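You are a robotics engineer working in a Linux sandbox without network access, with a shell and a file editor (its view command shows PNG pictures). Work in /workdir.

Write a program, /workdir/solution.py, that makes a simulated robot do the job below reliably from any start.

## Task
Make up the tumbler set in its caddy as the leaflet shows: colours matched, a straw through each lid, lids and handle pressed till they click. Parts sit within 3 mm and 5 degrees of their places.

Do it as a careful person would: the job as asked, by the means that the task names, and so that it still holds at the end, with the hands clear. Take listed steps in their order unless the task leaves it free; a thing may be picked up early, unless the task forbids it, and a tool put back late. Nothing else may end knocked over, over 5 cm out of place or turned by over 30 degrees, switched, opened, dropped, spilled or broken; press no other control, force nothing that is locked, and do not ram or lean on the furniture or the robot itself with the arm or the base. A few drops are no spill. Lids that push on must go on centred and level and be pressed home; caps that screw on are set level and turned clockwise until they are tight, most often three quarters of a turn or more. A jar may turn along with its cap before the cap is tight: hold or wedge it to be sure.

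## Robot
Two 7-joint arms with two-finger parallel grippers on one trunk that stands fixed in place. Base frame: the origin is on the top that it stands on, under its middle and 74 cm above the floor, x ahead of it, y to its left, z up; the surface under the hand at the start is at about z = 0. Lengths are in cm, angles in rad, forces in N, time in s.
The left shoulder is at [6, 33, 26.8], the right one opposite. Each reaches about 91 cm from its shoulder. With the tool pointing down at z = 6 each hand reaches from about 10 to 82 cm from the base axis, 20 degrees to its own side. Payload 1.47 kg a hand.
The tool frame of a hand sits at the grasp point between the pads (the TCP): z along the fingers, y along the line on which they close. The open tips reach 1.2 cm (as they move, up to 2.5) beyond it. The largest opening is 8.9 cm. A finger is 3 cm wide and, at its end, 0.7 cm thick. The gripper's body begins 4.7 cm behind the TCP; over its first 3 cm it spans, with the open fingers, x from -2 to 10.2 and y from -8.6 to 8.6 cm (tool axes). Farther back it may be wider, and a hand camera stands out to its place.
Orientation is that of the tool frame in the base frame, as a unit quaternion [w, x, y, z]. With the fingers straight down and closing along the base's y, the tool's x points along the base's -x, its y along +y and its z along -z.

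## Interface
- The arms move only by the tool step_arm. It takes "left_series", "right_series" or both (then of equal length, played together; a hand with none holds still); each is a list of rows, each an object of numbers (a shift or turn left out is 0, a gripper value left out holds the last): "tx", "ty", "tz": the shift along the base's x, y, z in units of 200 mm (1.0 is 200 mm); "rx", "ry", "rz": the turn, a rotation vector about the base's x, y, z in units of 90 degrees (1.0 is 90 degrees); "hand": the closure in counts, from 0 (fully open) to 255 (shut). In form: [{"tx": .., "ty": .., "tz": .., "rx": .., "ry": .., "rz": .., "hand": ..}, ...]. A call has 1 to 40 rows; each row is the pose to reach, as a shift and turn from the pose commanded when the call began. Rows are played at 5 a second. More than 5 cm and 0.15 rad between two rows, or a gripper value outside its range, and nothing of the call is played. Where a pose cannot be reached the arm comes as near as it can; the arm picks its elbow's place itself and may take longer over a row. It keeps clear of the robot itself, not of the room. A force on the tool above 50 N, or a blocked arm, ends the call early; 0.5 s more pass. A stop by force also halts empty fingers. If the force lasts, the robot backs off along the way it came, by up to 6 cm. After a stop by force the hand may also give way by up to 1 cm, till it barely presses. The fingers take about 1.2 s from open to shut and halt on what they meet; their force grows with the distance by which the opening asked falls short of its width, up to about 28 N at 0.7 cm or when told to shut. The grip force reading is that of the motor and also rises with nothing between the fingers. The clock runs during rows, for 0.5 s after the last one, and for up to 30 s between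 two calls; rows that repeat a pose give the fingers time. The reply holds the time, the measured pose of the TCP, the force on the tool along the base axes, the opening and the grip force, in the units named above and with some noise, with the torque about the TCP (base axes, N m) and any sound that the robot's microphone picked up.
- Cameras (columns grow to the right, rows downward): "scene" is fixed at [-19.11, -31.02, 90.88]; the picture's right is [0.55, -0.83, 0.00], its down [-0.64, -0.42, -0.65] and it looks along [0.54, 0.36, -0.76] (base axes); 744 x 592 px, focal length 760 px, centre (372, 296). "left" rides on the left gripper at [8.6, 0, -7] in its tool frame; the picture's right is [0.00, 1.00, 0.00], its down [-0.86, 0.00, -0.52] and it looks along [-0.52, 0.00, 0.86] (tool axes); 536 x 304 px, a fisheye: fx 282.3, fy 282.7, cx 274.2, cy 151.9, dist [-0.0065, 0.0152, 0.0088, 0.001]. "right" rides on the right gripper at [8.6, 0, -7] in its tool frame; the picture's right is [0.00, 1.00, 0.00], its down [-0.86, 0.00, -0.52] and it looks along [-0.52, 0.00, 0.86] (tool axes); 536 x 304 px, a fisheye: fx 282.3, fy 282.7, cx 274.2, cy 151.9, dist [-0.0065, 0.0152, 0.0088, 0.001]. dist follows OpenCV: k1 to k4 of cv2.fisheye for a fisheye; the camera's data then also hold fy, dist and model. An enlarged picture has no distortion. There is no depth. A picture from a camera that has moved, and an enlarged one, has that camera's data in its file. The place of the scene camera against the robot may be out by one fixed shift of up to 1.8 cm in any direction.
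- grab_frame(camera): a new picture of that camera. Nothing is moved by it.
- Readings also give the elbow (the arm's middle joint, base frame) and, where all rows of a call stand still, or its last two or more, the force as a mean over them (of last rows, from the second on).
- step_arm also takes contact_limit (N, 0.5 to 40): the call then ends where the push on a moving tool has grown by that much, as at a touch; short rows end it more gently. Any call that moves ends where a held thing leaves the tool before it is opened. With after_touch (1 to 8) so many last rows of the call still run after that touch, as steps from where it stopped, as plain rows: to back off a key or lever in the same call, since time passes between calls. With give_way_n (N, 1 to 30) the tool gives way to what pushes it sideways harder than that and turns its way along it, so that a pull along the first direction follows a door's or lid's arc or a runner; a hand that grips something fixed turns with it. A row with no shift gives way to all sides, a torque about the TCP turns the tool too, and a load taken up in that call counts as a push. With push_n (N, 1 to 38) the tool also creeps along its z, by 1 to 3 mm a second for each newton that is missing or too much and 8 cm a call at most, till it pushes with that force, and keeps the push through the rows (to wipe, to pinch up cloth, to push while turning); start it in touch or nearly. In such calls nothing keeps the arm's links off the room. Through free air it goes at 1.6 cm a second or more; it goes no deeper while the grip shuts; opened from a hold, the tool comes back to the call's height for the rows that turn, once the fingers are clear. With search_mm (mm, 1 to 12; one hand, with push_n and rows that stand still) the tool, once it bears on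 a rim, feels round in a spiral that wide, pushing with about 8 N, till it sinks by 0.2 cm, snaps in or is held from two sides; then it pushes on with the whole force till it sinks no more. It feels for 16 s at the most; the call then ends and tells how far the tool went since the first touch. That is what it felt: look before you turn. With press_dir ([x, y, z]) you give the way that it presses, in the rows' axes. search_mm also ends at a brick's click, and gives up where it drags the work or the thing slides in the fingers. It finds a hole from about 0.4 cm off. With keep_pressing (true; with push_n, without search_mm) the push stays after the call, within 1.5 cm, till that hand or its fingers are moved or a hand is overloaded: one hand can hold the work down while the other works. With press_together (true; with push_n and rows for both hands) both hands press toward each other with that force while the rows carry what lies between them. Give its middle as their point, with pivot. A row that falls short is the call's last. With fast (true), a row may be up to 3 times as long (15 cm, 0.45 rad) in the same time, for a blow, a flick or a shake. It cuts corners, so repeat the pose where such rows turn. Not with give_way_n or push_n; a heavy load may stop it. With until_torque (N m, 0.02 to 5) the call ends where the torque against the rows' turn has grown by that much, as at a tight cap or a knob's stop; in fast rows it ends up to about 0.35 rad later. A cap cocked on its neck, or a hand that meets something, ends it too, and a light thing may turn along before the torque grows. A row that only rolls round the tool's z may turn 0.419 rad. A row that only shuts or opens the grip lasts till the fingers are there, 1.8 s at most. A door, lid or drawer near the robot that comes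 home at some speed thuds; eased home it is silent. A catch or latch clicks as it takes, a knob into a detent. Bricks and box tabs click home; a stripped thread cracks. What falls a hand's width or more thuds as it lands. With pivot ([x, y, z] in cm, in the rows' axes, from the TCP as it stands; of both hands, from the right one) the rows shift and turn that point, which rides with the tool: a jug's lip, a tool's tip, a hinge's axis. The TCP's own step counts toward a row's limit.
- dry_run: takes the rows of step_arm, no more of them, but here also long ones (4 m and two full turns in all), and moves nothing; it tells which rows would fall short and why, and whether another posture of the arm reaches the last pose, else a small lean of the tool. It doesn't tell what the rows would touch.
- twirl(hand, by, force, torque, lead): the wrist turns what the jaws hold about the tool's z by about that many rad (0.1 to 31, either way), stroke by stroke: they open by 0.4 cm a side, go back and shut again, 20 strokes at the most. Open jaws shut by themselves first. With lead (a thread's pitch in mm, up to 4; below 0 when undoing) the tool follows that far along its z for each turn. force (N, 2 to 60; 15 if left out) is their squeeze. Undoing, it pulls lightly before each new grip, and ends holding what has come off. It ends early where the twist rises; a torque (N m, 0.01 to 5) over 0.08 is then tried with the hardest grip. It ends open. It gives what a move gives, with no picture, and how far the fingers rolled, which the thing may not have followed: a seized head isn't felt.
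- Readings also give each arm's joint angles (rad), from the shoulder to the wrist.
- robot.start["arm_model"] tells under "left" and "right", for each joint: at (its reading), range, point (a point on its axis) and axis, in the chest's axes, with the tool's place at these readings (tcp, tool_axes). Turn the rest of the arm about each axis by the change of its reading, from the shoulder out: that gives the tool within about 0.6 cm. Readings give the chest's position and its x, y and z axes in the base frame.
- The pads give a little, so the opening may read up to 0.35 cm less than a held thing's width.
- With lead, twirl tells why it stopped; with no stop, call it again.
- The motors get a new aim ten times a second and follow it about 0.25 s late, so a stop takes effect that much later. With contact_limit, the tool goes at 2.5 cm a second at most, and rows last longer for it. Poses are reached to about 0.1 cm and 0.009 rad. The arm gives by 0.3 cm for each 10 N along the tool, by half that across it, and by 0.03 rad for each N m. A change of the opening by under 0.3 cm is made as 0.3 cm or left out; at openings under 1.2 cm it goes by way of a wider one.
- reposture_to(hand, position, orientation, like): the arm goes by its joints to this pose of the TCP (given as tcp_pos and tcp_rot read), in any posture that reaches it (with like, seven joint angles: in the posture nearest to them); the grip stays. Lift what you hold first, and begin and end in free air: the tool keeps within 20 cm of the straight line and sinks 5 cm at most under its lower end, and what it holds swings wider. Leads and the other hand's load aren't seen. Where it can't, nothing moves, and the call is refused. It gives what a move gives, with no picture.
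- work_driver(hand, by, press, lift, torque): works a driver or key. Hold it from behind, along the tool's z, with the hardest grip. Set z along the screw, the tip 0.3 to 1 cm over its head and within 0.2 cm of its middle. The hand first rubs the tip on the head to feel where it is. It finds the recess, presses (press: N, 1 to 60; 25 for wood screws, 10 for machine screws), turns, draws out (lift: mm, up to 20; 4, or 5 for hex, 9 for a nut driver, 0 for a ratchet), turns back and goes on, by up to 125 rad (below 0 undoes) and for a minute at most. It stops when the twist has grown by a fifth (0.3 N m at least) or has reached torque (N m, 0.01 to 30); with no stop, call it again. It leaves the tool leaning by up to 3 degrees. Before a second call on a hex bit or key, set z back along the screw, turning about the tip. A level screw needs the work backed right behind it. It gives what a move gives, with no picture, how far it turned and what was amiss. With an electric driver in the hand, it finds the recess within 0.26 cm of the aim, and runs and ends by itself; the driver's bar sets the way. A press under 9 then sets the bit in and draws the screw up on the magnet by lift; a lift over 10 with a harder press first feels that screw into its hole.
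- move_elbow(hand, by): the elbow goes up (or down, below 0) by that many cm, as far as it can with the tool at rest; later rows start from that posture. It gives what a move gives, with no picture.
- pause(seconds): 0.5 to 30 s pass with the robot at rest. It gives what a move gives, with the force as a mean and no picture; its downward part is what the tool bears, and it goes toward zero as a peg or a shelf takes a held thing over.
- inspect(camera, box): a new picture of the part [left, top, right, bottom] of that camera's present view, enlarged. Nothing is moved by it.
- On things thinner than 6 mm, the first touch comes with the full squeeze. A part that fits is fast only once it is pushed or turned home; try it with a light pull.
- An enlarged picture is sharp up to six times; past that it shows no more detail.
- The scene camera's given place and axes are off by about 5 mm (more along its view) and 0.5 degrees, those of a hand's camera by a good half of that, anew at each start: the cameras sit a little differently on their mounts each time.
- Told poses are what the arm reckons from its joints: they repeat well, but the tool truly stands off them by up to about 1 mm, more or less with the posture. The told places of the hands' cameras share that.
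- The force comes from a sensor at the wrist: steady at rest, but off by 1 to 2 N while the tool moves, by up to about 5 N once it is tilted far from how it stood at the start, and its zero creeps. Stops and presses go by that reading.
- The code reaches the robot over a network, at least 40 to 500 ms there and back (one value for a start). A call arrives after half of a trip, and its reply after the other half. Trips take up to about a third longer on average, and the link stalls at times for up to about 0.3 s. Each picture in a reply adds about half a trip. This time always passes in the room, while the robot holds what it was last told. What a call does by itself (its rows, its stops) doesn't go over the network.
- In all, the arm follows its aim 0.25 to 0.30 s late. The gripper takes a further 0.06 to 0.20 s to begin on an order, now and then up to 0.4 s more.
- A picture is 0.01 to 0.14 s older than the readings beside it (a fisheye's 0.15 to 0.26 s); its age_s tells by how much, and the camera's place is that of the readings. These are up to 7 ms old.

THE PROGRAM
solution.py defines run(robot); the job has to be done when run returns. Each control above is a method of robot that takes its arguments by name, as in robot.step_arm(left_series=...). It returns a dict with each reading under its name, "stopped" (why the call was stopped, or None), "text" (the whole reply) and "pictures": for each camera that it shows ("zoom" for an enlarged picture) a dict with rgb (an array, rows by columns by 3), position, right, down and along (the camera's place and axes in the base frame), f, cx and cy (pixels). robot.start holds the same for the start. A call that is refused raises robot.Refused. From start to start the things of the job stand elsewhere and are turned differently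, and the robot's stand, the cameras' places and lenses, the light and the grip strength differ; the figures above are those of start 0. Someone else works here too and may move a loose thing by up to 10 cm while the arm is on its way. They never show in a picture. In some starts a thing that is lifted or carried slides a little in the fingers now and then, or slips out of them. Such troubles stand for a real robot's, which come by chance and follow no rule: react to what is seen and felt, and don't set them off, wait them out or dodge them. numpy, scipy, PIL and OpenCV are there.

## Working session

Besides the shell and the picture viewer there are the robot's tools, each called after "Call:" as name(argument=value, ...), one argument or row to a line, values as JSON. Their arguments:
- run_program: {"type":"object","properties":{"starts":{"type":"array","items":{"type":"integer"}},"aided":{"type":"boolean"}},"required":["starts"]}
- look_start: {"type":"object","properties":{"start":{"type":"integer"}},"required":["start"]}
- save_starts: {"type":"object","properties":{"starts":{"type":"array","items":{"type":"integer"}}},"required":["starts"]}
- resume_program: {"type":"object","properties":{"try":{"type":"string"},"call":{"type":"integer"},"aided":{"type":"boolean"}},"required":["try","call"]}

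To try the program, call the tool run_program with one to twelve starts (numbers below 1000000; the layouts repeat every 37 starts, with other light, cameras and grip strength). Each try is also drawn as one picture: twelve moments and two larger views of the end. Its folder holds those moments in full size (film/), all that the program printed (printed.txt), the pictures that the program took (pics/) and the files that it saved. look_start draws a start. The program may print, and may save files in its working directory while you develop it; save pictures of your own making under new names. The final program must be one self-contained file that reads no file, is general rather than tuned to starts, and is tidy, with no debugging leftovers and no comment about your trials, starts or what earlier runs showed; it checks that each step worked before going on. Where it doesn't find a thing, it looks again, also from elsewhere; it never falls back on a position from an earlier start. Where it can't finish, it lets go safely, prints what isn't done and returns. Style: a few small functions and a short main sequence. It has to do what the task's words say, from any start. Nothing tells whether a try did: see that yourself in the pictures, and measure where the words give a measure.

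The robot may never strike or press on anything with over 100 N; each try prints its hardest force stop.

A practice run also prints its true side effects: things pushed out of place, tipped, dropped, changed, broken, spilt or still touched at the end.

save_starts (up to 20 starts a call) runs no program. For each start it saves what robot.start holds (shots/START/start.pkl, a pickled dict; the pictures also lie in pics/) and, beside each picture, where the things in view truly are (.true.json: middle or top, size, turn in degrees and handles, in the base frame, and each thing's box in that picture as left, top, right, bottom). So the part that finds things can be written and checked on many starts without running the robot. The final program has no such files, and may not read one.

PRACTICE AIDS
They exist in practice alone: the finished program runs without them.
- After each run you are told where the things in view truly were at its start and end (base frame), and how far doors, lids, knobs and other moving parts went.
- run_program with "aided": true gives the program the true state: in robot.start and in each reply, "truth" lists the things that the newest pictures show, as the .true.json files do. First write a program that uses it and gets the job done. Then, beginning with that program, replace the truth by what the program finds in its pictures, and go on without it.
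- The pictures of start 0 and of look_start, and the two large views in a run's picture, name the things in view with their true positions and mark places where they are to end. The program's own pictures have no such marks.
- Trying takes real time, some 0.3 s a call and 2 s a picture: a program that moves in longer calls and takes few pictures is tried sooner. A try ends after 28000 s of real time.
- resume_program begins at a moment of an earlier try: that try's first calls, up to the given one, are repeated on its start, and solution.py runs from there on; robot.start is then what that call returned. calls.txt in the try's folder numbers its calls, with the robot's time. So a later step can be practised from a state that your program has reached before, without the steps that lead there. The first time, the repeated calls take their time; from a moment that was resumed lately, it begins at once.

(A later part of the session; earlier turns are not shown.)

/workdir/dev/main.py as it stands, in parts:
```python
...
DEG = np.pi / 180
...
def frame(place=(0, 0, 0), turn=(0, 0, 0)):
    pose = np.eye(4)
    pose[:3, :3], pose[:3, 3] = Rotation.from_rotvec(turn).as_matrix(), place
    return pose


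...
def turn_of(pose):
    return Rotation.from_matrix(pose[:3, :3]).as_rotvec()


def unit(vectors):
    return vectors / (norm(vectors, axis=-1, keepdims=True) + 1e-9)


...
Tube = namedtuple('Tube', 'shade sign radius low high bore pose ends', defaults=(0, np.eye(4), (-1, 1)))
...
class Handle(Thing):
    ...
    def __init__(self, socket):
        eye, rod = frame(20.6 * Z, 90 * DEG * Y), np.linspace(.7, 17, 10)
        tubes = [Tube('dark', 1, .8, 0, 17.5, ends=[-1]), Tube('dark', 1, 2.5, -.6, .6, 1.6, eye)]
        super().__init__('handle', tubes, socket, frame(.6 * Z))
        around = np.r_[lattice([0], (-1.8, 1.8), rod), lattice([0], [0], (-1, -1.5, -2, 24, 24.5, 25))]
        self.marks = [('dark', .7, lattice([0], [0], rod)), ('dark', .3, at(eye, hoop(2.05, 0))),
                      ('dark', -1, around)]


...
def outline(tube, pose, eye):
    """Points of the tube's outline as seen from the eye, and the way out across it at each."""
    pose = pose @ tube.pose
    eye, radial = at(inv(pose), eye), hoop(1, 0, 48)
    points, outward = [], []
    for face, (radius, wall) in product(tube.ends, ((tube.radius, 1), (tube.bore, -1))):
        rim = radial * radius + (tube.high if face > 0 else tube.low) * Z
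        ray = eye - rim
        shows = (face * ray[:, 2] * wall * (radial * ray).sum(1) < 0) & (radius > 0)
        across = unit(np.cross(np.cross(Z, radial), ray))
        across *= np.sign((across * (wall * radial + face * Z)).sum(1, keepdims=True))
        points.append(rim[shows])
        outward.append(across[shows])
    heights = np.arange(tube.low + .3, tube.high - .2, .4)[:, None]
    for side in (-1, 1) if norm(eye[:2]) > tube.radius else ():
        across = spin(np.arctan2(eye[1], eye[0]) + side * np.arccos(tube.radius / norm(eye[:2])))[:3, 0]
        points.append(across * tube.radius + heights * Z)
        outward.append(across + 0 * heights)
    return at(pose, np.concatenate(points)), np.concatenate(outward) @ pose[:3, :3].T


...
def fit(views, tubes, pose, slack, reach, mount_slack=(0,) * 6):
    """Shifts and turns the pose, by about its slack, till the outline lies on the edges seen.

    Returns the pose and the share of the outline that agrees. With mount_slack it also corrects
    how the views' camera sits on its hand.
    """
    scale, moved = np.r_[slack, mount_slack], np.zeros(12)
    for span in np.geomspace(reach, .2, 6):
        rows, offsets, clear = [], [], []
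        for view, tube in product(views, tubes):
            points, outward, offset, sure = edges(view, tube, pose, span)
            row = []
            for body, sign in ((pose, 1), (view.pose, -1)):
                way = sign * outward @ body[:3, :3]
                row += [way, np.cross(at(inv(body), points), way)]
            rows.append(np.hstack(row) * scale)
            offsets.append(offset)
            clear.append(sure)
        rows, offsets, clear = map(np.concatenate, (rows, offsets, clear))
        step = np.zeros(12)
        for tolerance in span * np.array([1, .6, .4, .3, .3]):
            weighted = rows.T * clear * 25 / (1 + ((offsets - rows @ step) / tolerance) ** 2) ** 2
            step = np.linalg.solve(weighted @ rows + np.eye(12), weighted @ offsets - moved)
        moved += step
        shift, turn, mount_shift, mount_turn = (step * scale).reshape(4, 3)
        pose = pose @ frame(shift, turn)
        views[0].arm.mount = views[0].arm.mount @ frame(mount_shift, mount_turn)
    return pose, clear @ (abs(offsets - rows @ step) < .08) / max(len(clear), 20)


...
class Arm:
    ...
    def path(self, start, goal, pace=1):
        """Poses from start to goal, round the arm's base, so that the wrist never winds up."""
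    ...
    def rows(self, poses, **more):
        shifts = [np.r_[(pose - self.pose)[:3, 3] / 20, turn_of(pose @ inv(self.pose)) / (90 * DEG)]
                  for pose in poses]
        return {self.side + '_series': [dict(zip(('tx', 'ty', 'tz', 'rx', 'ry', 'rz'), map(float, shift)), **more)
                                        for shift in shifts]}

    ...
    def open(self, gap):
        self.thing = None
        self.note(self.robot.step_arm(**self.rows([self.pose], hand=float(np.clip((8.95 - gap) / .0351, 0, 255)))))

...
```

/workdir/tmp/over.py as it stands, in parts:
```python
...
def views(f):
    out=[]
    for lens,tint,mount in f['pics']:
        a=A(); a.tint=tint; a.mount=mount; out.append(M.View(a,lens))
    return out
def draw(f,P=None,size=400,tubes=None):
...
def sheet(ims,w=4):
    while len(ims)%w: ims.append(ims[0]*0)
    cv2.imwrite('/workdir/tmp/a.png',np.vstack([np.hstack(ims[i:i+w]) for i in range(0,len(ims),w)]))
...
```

```bash
cd /workdir && sed -n 335,475p dev/main.py; cat runs/012_start1/log.txt
```

```text
def hand(gap):
    """The gripper, its camera and the wrist as balls (x, y, z, radius) in the tool frame."""
    finger = [(x, gap / 2 + out, tip(gap) - back, radius) for x in (-.8, .8)
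              for out, back, radius in ((.45, .7, .7), (.8, 2.2, .9), (1.6, 4.6, 1.4), (2.6, 7.6, 1.7))]
    half = np.array([*finger, (0, 3, -8.6, 3.8)])
    return np.r_[half, half * (1, -1, 1, 1), [(5, 0, -8, 2.4), (8.8, 0, -8, 2.9), (-1.5, 0, -12, 4),
                                              (0, 0, -17, 5), (0, 0, -23, 5.5)]]


class Arm:
    def __init__(self, robot, side):
        self.robot, self.side, self.sign = robot, side, 1 if side == 'left' else -1
        self.base = np.array([6., 33 * self.sign, 0])
        self.thing = self.grasp = None      # what it holds, and that thing's pose in the tool frame
        self.clicked = False
        self.note(robot.start)
        self.lens = robot.start['pictures'][side]
        self.camera, self.mount = inv(self.pose) @ camera_pose(self.lens), np.eye(4)
        self.tint = table_tint(self.lens)

    def note(self, reply):
        turn = Rotation.from_quat(np.roll(reply[self.side + '_tcp_rot'], -1)).as_rotvec()
        self.pose = frame(reply[self.side + '_tcp_pos'], turn)
        self.gap, self.force = reply[self.side + '_finger_gap'], np.array(reply[self.side + '_force'])
        self.clicked |= 'snap' in reply['text']

    def polar(self, pose):
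        """Radius, azimuth, height, roll and tilt of a pose as the arm's base sees it."""
        x, y, z = pose[:3, 3] - self.base
        local = spin(-np.arctan2(y, x)) @ pose @ DOWN
        roll = np.arctan2(local[1, 0] - local[0, 1], local[0, 0] + local[1, 1])
        return np.r_[np.hypot(x, y), np.arctan2(y, x), z, roll, turn_of(spin(-roll) @ local)]

    def strain(self, pose):
        """0 for an easy pose, more near the limits of the joints, inf beyond them."""
        radius, azimuth, _, roll = self.polar(pose)[:4]
        shoulder = at(inv(pose), self.base + 26.8 * Z)
        span = np.hypot(norm(shoulder[:2]) - 7.6, shoulder[2] + 24.7)
        if not 14 < span < 63 or abs(roll) > 152 * DEG or abs(azimuth) > 150 * DEG:
            return np.inf
        return .1 * roll ** 2 + max(0, span - 55, 18 - span) * .3

    def path(self, start, goal, pace=1):
        """Poses from start to goal, round the arm's base, so that the wrist never winds up."""
        a, b = self.polar(start), self.polar(goal)
        radius, azimuth, z, roll, *tilt = b - a
        count = max(norm([radius, azimuth * max(a[0], b[0]), z]) / 4, (abs(azimuth + roll) + norm(tilt)) / .13)
        poses = [frame(self.base, v[1] * Z) @ frame((v[0], 0, v[2]), v[3] * Z) @ frame(turn=v[4:]) @ DOWN
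                 for v in np.linspace(a, b, int(count / pace) + 2)[1:]]
        for pose in poses:
            pose[0, 3] = min(pose[0, 3], max(start[0, 3], goal[0, 3], 40))
        return poses

    def rows(self, poses, **more):
        shifts = [np.r_[(pose - self.pose)[:3, 3] / 20, turn_of(pose @ inv(self.pose)) / (90 * DEG)]
                  for pose in poses]
        return {self.side + '_series': [dict(zip(('tx', 'ty', 'tz', 'rx', 'ry', 'rz'), map(float, shift)), **more)
                                        for shift in shifts]}

    def can(self, *goals):
        stops = [self.pose, *goals]
        poses = [pose for a, b in zip(stops, stops[1:]) for pose in self.path(a, b, pace=4)]
        return 'every row is in reach' in self.robot.dry_run(**self.rows(poses))['text']

    def play(self, poses, **options):
        """Moves through the poses; returns why it was stopped, if it was."""
        for first in range(0, len(poses), 20):
            reply = self.robot.step_arm(**self.rows(poses[first:first + 20]), **options)
            self.note(reply)
            if self.thing and self.gap < self.width - .35:
                name, self.thing = self.thing.name, None
                raise Miss(f'the {name} slipped out of the fingers')
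            if reply['stopped']:
                return reply['stopped']

    def go(self, goal, **options):
        stopped = self.play(self.path(self.pose, goal) + [goal], **options)
        if stopped or norm((goal - self.pose)[:3, 3]) > .7:
            raise Miss(f'the {self.side} hand did not get through: {stopped or "out of reach"}')

    def creep(self, goal):
        self.go(goal, contact_limit=6)

    def touch(self, goal, force=5):
        """Moves toward the goal till something is felt; tells whether it was."""
        return bool(self.play(self.path(self.pose, goal, pace=.07), contact_limit=force))

    def clear(self, pose, thing=None, grasp=None):
        """The pose, raised till the hand and its load pass over all that stands on the table."""
        thing, grasp = (thing, grasp) if thing else (self.thing, self.grasp)
        lowest = at(pose @ grasp, thing.skin)[:, 2].min() if thing else np.inf
        return above(pose, max(0, TRAVEL_HEIGHT - pose[2, 3], CEILING - lowest))

    def rise(self):
        if self.clear(self.pose)[2, 3] > self.pose[2, 3] + .5:
            self.go(self.clear(self.pose))

    def travel(self, goal):
        self.rise()
        self.go(self.clear(goal))

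    def park(self):
        self.travel(pointing((14, 62 * self.sign, 40), 75 * DEG * self.sign))

    def open(self, gap):
        self.thing = None
        self.note(self.robot.step_arm(**self.rows([self.pose], hand=float(np.clip((8.95 - gap) / .0351, 0, 255)))))

    def seize(self, thing, pose, width):
        self.open(0)
        if abs(self.gap - width) > .35:
            raise Miss(f'the fingers missed the {thing.name}')
        self.thing, self.grasp, self.width = thing, inv(self.pose) @ pose, self.gap
        self.grasp[1, 3] -= at(self.grasp, at(inv(self.grasp), [0, 0, 0]) * Z)[1]

    def aimed(self, pose, point, angle):
        """The pose, shifted level till the camera sees the point this far off the tool's axis."""
        eye, ray = (pose @ self.camera)[:3, 3], (pose @ spin(-angle, Y))[:3, 2]
        return frame(point - eye - ray * (point[2] - eye[2]) / ray[2]) @ pose

    def look(self, points=None):
        """A view, enlarged round the points if they fill a small enough part of it."""
        picture = None
        if points is not None:
            spots = pixels(self.lens, self.pose @ self.camera, points)
            height, width = self.lens['rgb'].shape[:2]
            low, high = spots.min(0).clip(0), np.minimum(spots.max(0), (width, height))
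            size = int(max(80, (high - low).max() + 40))
            if size <= height:
                left, top = np.clip((low + high - size) / 2, 0, (width - size, height - size)).astype(int).tolist()
                box = [left, top, left + size, top + size]
                picture = self.robot.inspect(camera=self.side, box=box)['pictures']['zoom']
        picture = picture or self.robot.grab_frame(camera=self.side)['pictures'][self.side]
        self.pose = camera_pose(picture) @ inv(self.camera)
        return View(self, picture)

    def regard(self):
        """Sees how the load sits in the fingers, as it may have slid or swung there."""
        view = self.look(at(self.pose @ self.grasp, self.thing.skin))
        tubes = [tube._replace(pose=frame(-Z) @ self.grasp @ tube.pose) for tube in self.thing.tubes]
        pads = [self.pose @ frame(Z + slid * Z, swung * DEG * Y) for slid in (0, .7) for swung in (0, -4, 4)]
   0     0 survey
  28    65   fit#1 locate_caddy q0.26 d[-0.02  0.2   0.  ] t[0.  0.  0.6] -> [34.51  8.2   0.  ]
  28    65 calibrate right
  40    89   fit#2 locate_caddy q0.93 d[-0.01  0.06  0.  ] t[ 0.   0.  -0.1] -> [34.51  8.26  0.  ]
  40    89     mount [-0.09 -0.1  -0.05] [-0.16  0.02 -0.09]
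  40    89 calibrate left
  54   116   fit#3 locate_caddy q0.94 d[ 0.03 -0.2   0.  ] t[ 0.   0.  -0.1] -> [34.51  8.06  0.  ]
  54   116     mount [ 0.08  0.15 -0.28] [-0.34  0.01 -0.32]
  54   116   fit#4 survey q0.41 d[ 0.43 -0.07  0.37] t[-2.1  0.4 76. ] -> [ 44.51 -23.53   0.51]
  54   116     pt:(42.5,49.0) gt:(32.5,28.0) bt:(42.5,28.5) pl:(21.0,36.5) gl:(42.5,-9.5) bl:(15.0,18.5) ps:(26.5,-16.5) gs:(26.0,-11.5) bs:(27.0,-21.5) hh:(44.5,-23.5 ax[-0.92 -0.23  0.32])
  54   116 pick handle
  61   144   fit#5 pick q0.59 d[ 0.03 -0.23  0.02] t[ 0.1  0.3 -0.8] -> [ 44.42 -23.52   0.29]
  63   151     seize right None [ 35.28 -26.1    4.43] roll 1 tilt [-0.43  0.28  0.  ] gap 1.57 F [ 0.2  0.3 -0.2]
  66   155   fit#6 regard q0.73 d[ 0.01  0.12 -0.09] t[-0.1  0.3  0.2] -> [ 35.22 -25.66  29.02]
  66   155 hand_over right
  73   172   fit#7 hand_over q0.46 d[-0.2   0.12 -0.01] t[ 0.   0.3 -3.8] -> [33.24 -9.55 28.96]
  75   178     seize left None [33.05  3.15 46.69] roll -62 tilt [ 12.83 -33.46   0.  ] gap 1.19 F [-1.4  0.1  0.5]
  79   187   fit#8 regard q0.64 d[-0.06 -0.    0.04] t[-0.   0.2 -0. ] -> [33.02  2.64 45.73]
  79   187 place left
  82   190   fit#9 locate_caddy q0.89 d[ 0.   -0.04  0.  ] t[ 0.  0. -0.] -> [34.51  8.02  0.  ]
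  83   190   fit#10 place q1.00 d[-0.    0.01  0.  ] t[ 0.  0. -0.] -> [34.51  8.02  0.  ]
  84   190   fit#11 regard q0.49 d[0.04 0.   0.07] t[ 0.4 -4.6 -0. ] -> [34.76  9.41 40.87]
  87   202     touch left True [34.59  8.01 26.5 ] roll -58 tilt [-0.4  -4.18 -0.  ] gap 1.15 F [-0.4 -0.1  0.6]
Trouble: the handle did not go into its place
  88   204 survey
 115   263   fit#12 locate_caddy q0.33 d[-0.04  0.18  0.  ] t[0.  0.  0.7] -> [34.48  8.18  0.  ]
 115   263     pt:(42.5,49.0) gt:(32.5,28.0) bt:(42.5,28.5) pl:(21.0,36.5) gl:(42.5,-9.5) bl:(15.0,18.5) ps:(27.0,-21.5) gs:(26.5,-16.5) bs:(26.0,-11.5) hh:None
 115   263 place left
 120   278   fit#13 locate_caddy q0.81 d[ 0.04 -0.19  0.  ] t[ 0.   0.  -0.2] -> [34.49  7.99  0.  ]
 121   278   fit#14 place q1.00 d[-0.    0.04  0.  ] t[0. 0. 0.] -> [34.49  8.03  0.  ]
 122   278   fit#15 regard q0.55 d[0.05 0.02 0.02] t[-0.   0.9  0. ] -> [35.24 12.33 40.8 ]
 125   290     touch left True [34.6   8.01 27.15] roll -58 tilt [-0.47 -3.37  0.  ] gap 1.19 F [-0.4 -0.1  0.4]
Trouble: the handle did not go into its place
 129   300 heard: thud
 129   300 STOP stopped in row 5 (left hand): the held thing left the tool; the commanded pose is now the measured one
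Traceback (most recent call last):
  File "/workdir/dev/harness.py", line 67, in run
    try: M.run(Spy(robot))
         ~~~~~^^^^^^^^^^^^
  File "/workdir/dev/main.py", line 772, in run
    arm.park()
    ~~~~~~~~^^
  File "/workdir/dev/main.py", line 437, in park
    self.travel(pointing((14, 62 * self.sign, 40), 75 * DEG * self.sign))
    ~~~~~~~~~~~^^^^^^^^^^^^^^^^^^^^^^^^^^^^^^^^^^^^^^^^^^^^^^^^^^^^^^^^^^
  File "/workdir/dev/main.py", line 434, in travel
    self.go(self.clear(goal))
    ~~~~~~~^^^^^^^^^^^^^^^^^^
  File "/workdir/dev/main.py", line 411, in go
    stopped = self.play(self.path(self.pose, goal) + [goal], **options)
  File "/workdir/dev/main.py", line 406, in play
    raise Miss(f'the {name} slipped out of the fingers')
main.Miss: the handle slipped out of the fingers
```

```bash
cd /workdir && python tmp/over.py runs/012_start0 5 6 7 8 9 10 11 15; ls runs/012_start0 runs/012_start0/film; sed -n 85,95p runs/012_start0/calls.txt
```

```text
runs/012_start0:
calls.txt
film
film.png
fits.pkl
log.txt
pics
printed.txt
solution.py

runs/012_start0/film:
00_0s.png
01_22s.png
02_36s.png
03_58s.png
04_77s.png
05_95s.png
06_127s.png
07_146s.png
08_173s.png
09_210s.png
10_240s.png
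11_278s.png
85 177.7 s inspect
86 178.0 s inspect
87 178.3 s inspect
88 179.6 s step_arm
89 186.1 s step_arm
90 188.7 s step_arm
91 189.9 s step_arm
92 191.8 s step_arm
93 195.4 s step_arm
94 195.6 s grab_frame
95 199.1 s step_arm
```

View /workdir/tmp/a.png

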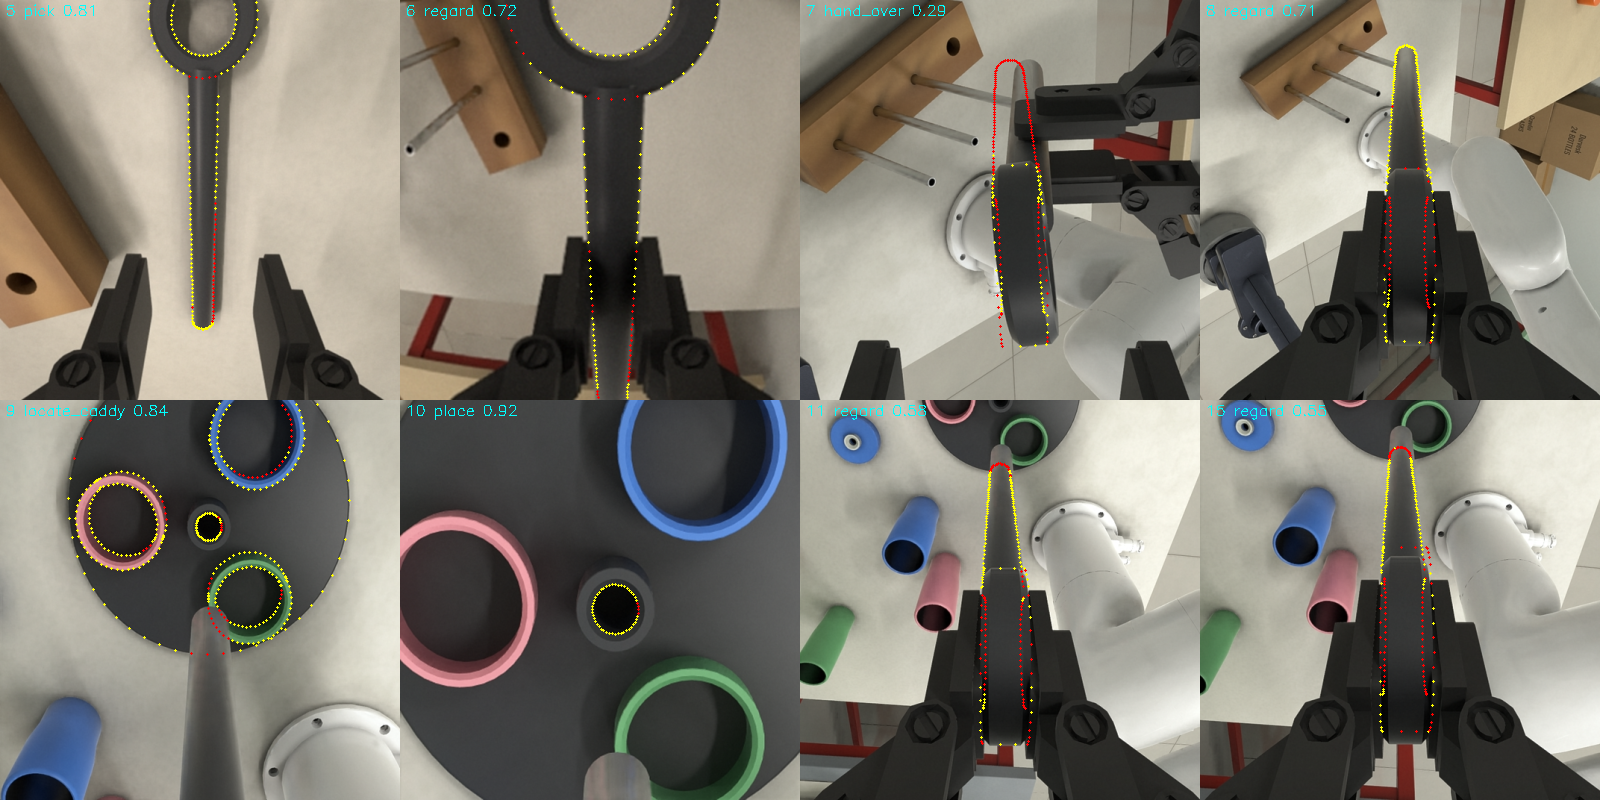

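```bash
cd /workdir && python tmp/over.py runs/012_start1 5 6 7 8 9 11 13 15
```

```text
(no output)
```

View /workdir/tmp/a.png

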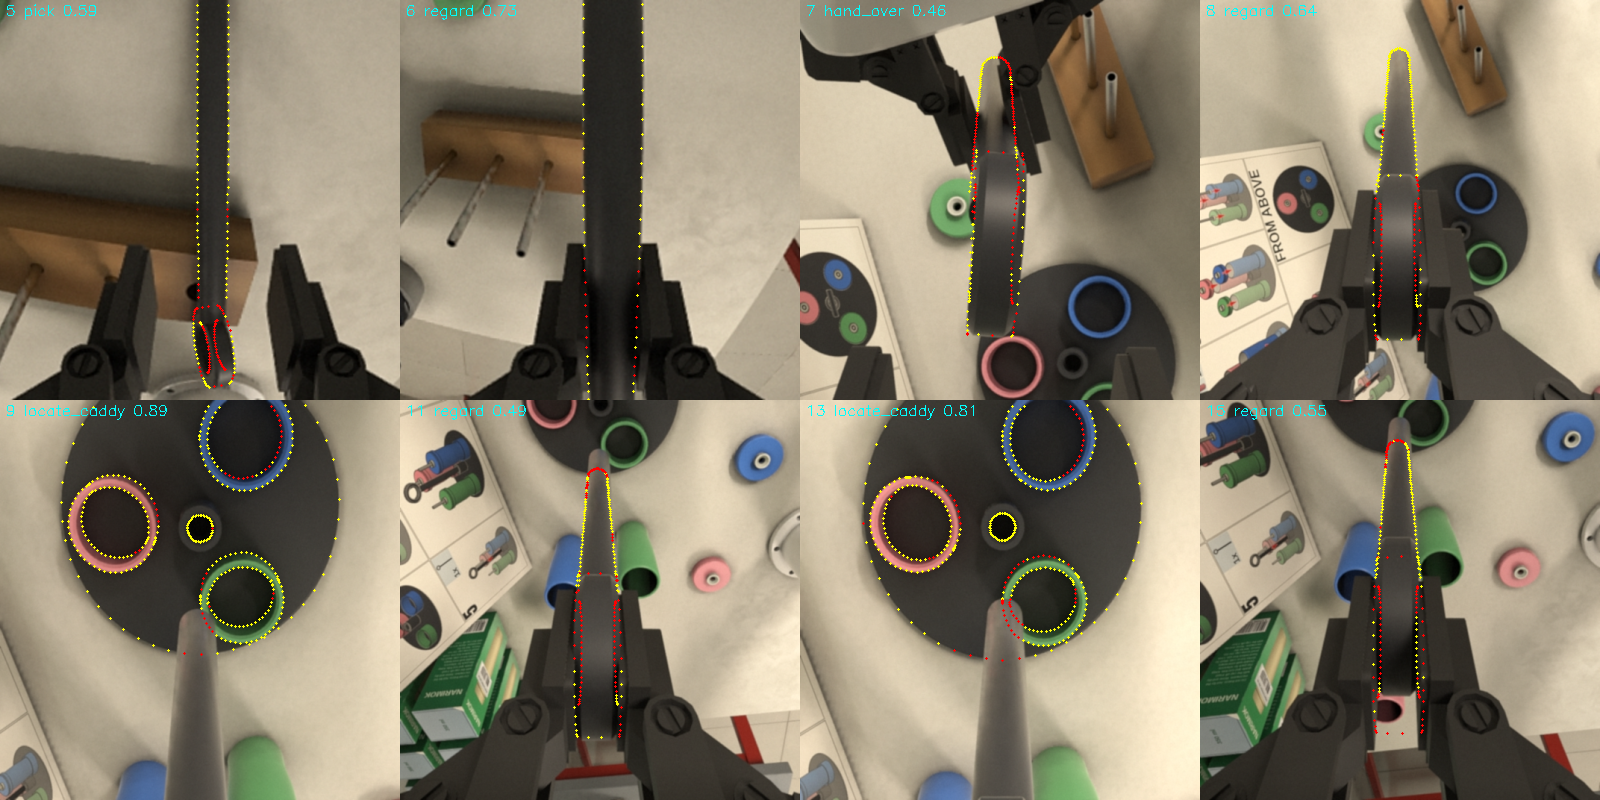

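```bash
cd /workdir && python - <<'E'
import re
s=open('dev/main.py').read()
s=s.replace("""        shows = (face * ray[:, 2] * wall * (radial * ray).sum(1) < 0) & (radius > 0)
""","""        shows = (face * ray[:, 2] * wall * (radial * ray).sum(1) < 0) & (radius > 0)
        shows &= (wall > 0) | (abs(unit(ray)[:, 2]) > .5)
""")
s=s.replace("""    return pose, clear @ (abs(offsets - rows @ step) < .08) / max(len(clear), 20)
""","""    telling = norm(rows[:, :6], axis=1)
    agreeing = telling * clear * (abs(offsets - rows @ step) < .08)
    return pose, agreeing.sum() / (telling.sum() + 1e-9) * min(len(clear) / 20, 1)
""")
s=s.replace("Tube('dark', 1, .8, 0, 17.5, ends=[-1])","Tube('dark', 0, .8, 0, 17.5, ends=[-1])")
open('dev/main.py','w').write(s)
E
cat > tmp/t5.py <<'E'
import sys,pickle,numpy as np,time
sys.path.insert(0,'/workdir/tmp'); from over import *
from main import *
np.set_printoptions(precision=2,suppress=True,linewidth=170)
ims=[]
for r in ['011_start13','012_start0','012_start1']:
    for f in pickle.load(open('runs/%s/fits.pkl'%r,'rb')):
        if f['who']!='regard': continue
        tubes=[Tube(*t) for t in f['tubes']]
        tubes=[t._replace(sign=0) if t.radius==.8 else t for t in tubes]
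        P0=f['pose'][0] if isinstance(f['pose'],list) else f['pose']
        V=views(f); t0=time.time()
        pads=[P0@frame(s*Z,w*DEG*Y) for w in (0,-3,3) for s in (0,.7,1.4)]
        fits=[fit(V,tubes,g,(.3,.05,.5,.004,.04,.004),re) for g in pads for re in (.3,.8)]
        P,q=next(found for found in fits if found[1] > max(share for _, share in fits) - .03)
        d=inv(P0)@P
        print(r,f['n'],tubes[0].radius,'q%.2f'%q,d[:3,3],turn_of(d)/DEG,'first %.2f'%fits[0][1],'%.1fs'%(time.time()-t0), sorted({(round(x[1],2),round((inv(P0)@x[0])[2,3],1),round(turn_of(inv(P0)@x[0])[1]/DEG)) for x in fits},reverse=True)[:4].__repr__().replace('np.float64',''))
        f['q']=q; ims+=draw(f,P,250,[tuple(t) for t in tubes])
sheet(ims,7)
E
python tmp/t5.py; grep -E "touch|seize|heard" runs/011_start13/log.txt
```

```text
011_start13 9 2.58 q0.76 [-0.06 -0.05  0.02] [0.04 0.11 0.  ] first 0.76 0.2s [((0.79), (-0.0), 0), ((0.78), (-0.1), 0), ((0.76), (0.0), 0), ((0.73), (0.1), 0)]
011_start13 11 2.58 q0.78 [ 0.05 -0.04  0.01] [0.01 0.11 0.  ] first 0.78 0.2s [((0.78), (0.0), 0), ((0.76), (0.0), 0), ((0.75), (0.1), 0), ((0.75), (0.0), 0)]
011_start13 14 2.58 q0.73 [-0.03 -0.05 -0.07] [ 0.05 -0.06  0.  ] first 0.73 0.2s [((0.74), (-0.0), 0), ((0.73), (0.0), 0), ((0.73), (-0.1), 0), ((0.72), (-0.1), -1)]
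011_start13 16 2.58 q0.80 [-0.02 -0.04  0.01] [0.03 0.06 0.  ] first 0.80 0.2s [((0.81), (0.0), 0), ((0.8), (0.0), 0), ((0.79), (0.1), 0), ((0.79), (-0.0), 0)]
011_start13 19 2.58 q0.75 [ 0.02 -0.04 -0.02] [ 0.03 -0.21 -0.  ] first 0.68 0.2s [((0.75), (-0.0), 0), ((0.71), (0.0), 0), ((0.7), (0.0), 0), ((0.69), (0.0), 0)]
011_start13 21 2.58 q0.78 [-0.09 -0.03 -0.02] [ 0.01  0.08 -0.  ] first 0.78 0.2s [((0.81), (-0.1), 0), ((0.78), (-0.0), 0), ((0.77), (0.0), 0), ((0.76), (0.0), 0)]
011_start13 24 2.92 q0.94 [ 0.1   0.04 -0.12] [-0.01 -0.31 -0.01] first 0.94 0.2s [((0.94), (-0.1), 0), ((0.93), (-0.2), 2), ((0.9), (-0.1), -1), ((0.88), (-0.1), -2)]
011_start13 26 2.92 q0.97 [ 0.13  0.05 -0.02] [-0.01 -0.12 -0.01] first 0.97 0.2s [((0.98), (0.0), 0), ((0.97), (-0.0), 0), ((0.97), (0.0), -2), ((0.97), (-0.1), 2)]
011_start13 35 2.92 q0.81 [ 0.01  0.05 -0.02] [-0.01 -0.42 -0.  ] first 0.81 0.2s [((0.81), (-0.0), 0), ((0.78), (0.1), -2), ((0.77), (0.1), -1), ((0.77), (0.1), -2)]
011_start13 37 2.92 q0.98 [-0.03  0.02 -0.03] [-0.  0. -0.] first 0.98 0.2s [((0.99), (0.1), 0), ((0.99), (0.1), -2), ((0.98), (-0.0), 0), ((0.98), (0.0), -1)]
011_start13 46 2.92 q0.93 [-0.01 -0.04  0.04] [ 0.01 -1.25 -0.01] first 0.93 0.2s [((0.93), (0.1), -2), ((0.93), (0.0), -1), ((0.91), (0.1), -2), ((0.91), (0.1), -3)]
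011_start13 48 2.92 q0.99 [-0.03 -0.02  0.  ] [ 0.   -0.13 -0.  ] first 0.99 0.2s [((0.99), (0.1), 1), ((0.99), (0.1), -1), ((0.99), (-0.0), 1), ((0.99), (0.0), 0)]
011_start13 51 0.4 q0.76 [-0.03  0.05  0.05] [-0.03 -0.65  0.  ] first 0.76 0.2s [((0.78), (0.2), 0), ((0.77), (0.1), -1), ((0.77), (0.0), -1), ((0.76), (0.0), -1)]
011_start13 53 0.4 q0.95 [-0.09  0.01 -0.08] [-0.01 -0.11  0.  ] first 0.95 0.2s [((0.95), (0.0), 0), ((0.95), (-0.1), 0), ((0.95), (-0.2), 0), ((0.94), (-0.1), 0)]
011_start13 56 0.4 q0.94 [-0.07 -0.07  0.05] [ 0.15 -0.15 -0.  ] first 0.94 0.2s [((0.96), (0.1), 0), ((0.94), (0.0), 0), ((0.92), (0.1), 0), ((0.92), (-0.0), 0)]
011_start13 58 0.4 q0.96 [-0.08 -0.01  0.04] [-0.03  0.42  0.  ] first 0.96 0.2s [((0.96), (0.1), 1), ((0.96), (0.0), 0), ((0.75), (0.2), 6), ((0.75), (0.1), 6)]
011_start13 61 0.4 q0.71 [ 0.01  0.05 -0.  ] [-0.05  3.82  0.  ] first 0.68 0.2s [((0.73), (0.1), 4), ((0.72), (-0.0), 4), ((0.71), (-0.0), 4), ((0.69), (0.0), 4)]
011_start13 63 0.4 q0.78 [-0.08  0.03  0.03] [-0.03 -0.42 -0.  ] first 0.78 0.2s [((0.78), (0.0), 0), ((0.76), (0.2), 6), ((0.73), (0.1), 5), ((0.67), (0.2), -2)]
012_start0 6 0.8 q0.73 [ 0.1  -0.03  0.03] [ 0.02  0.31 -0.04] first 0.73 0.2s [((0.74), (0.3), 1), ((0.73), (0.0), 0), ((0.72), (0.4), 3), ((0.72), (0.2), 2)]
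012_start0 8 0.8 q0.89 [-0.08  0.12  0.05] [-0.63 -0.14 -0.  ] first 0.83 0.2s [((0.89), (0.1), 0), ((0.84), (0.0), -1), ((0.83), (0.0), 0), ((0.79), (0.1), 0)]
012_start0 11 0.8 q0.84 [-0.25  0.    0.33] [ 0.03  0.48 -0.  ] first 0.80 0.2s [((0.84), (0.3), 0), ((0.8), (-0.0), 0), ((0.8), (-0.1), 0), ((0.79), (1.1), 0)]
012_start0 15 0.8 q0.76 [-0.03  0.02  0.01] [-0.14  4.33 -0.01] first 0.42 0.2s [((0.79), (0.5), 4), ((0.78), (1.3), 3), ((0.78), (1.2), 4), ((0.76), (0.4), 4)]
012_start1 6 0.8 q0.44 [-0.02  0.02  1.54] [-0.01 -0.19  0.03] first 0.28 0.2s [((0.45), (1.6), 3), ((0.44), (1.5), 0), ((0.43), (1.5), -3), ((0.42), (1.5), 0)]
012_start1 8 0.8 q0.90 [-0.08 -0.    0.03] [-0.01  0.25  0.  ] first 0.90 0.2s [((0.91), (0.3), 0), ((0.91), (0.1), 0), ((0.91), (0.0), 0), ((0.9), (0.5), 0)]
012_start1 11 0.8 q0.68 [-0.06 -0.    0.11] [0.01 0.11 0.  ] first 0.68 0.2s [((0.68), (1.1), 0), ((0.68), (1.0), 0), ((0.68), (0.3), 0), ((0.68), (0.1), 0)]
012_start1 15 0.8 q0.79 [0.08 0.03 0.32] [-0.26  5.35 -0.02] first 0.43 0.2s [((0.81), (1.3), 5), ((0.79), (1.0), 5), ((0.79), (0.3), 5), ((0.52), (0.3), 0)]
  65   136     seize left None [44.38 35.5  10.97] roll -64 tilt [ 0.06 -0.1  -0.  ] gap 4.91 F [-0.2 -0.1  0.3]
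  75   154     touch left True [33.15 16.98 11.55] roll -2 tilt [-0.15 -0.28  0.  ] gap 4.91 F [-0.6  0.4  0.3]
  86   175     seize left None [44.37 26.82 10.99] roll -51 tilt [0.1  0.06 0.  ] gap 4.91 F [ 0.2 -0.4  0.3]
  96   193     touch left True [27.71  8.44 11.6 ] roll -15 tilt [0.26 0.02 0.  ] gap 4.91 F [-0.5  0.5  0.8]
 107   215     seize left None [33.13 45.61 11.04] roll 5 tilt [-0.08  0.14 -0.  ] gap 4.91 F [-0.6 -0.7  2.8]
 117   234     touch left True [37.76  7.87 11.64] roll 5 tilt [0.19 0.18 0.  ] gap 4.91 F [-0.5  0.   0.6]
 132   274     seize right None [25.68 29.86  2.78] roll 3 tilt [ -0.14 -14.85   0.  ] gap 5.88 F [-0.5  0.1  0.1]
 142   291     touch right True [33.15 16.8  14.97] roll -19 tilt [ -0.01 -15.65  -0.  ] gap 5.88 F [0.2 0.4 1. ]
 155   320     touch left True [33.3  16.89 16.22] roll -33 tilt [ 0.1   0.06 -0.  ] gap 2.56 F [-0.2  0.1  1.7]
 160   325 heard: snap
 198   415     seize right None [ 44.22 -10.83   2.36] roll 30 tilt [ 0.1  -0.06 -0.  ] gap 5.84 F [-0.3 -0.3  0.4]
 208   432     touch right True [27.82  8.48 14.6 ] roll 9 tilt [ 0.29 -0.77 -0.  ] gap 5.84 F [-0.3 -0.2  0.4]
 221   460     touch left True [27.83  8.54 16.26] roll 0 tilt [-0.16 -0.2   0.  ] gap 2.56 F [-0.5 -0.4  1.1]
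 226   465 heard: snap
 312   570     seize left None [13.3  17.78  2.62] roll 4 tilt [-0.46 15.01 -0.  ] gap 5.84 F [0.  0.3 0.4]
 322   588 heard: snap
 322   588     touch left True [37.84  7.85 14.74] roll 5 tilt [-0.45 13.17  0.  ] gap 5.84 F [-0.2  0.4 -1.5]
 335   614     seize right None [ 33.55 -22.66  17.11] roll 40 tilt [0.33 0.34 0.  ] gap 0.81 F [-0.5 -0.1 -0.2]
 345   633     touch right True [33.4  16.85 17.67] roll 26 tilt [-0.07 -0.41 -0.  ] gap 0.81 F [-0.6 -0.5  0.7]
 359   666     seize left None [ 32.97 -12.45  17.13] roll -1 tilt [ 0.14  0.21 -0.  ] gap 0.81 F [-0.2  0.2  0.1]
 369   684     touch left True [27.93  8.19 17.74] roll -15 tilt [ 0.15  0.63 -0.  ] gap 0.81 F [-0.4  0.   0.3]
 381   708     seize right None [ 33.35 -17.65  17.15] roll 1 tilt [ 0.22 -0.06 -0.  ] gap 0.81 F [-0.8  0.4  0.2]
 391   721     touch right True [37.84  7.84 30.08] roll 5 tilt [ 0.28 -4.98  0.  ] gap 0.81 F [-0.2 -0.3  0.8]
 424   801 heard: thud
```

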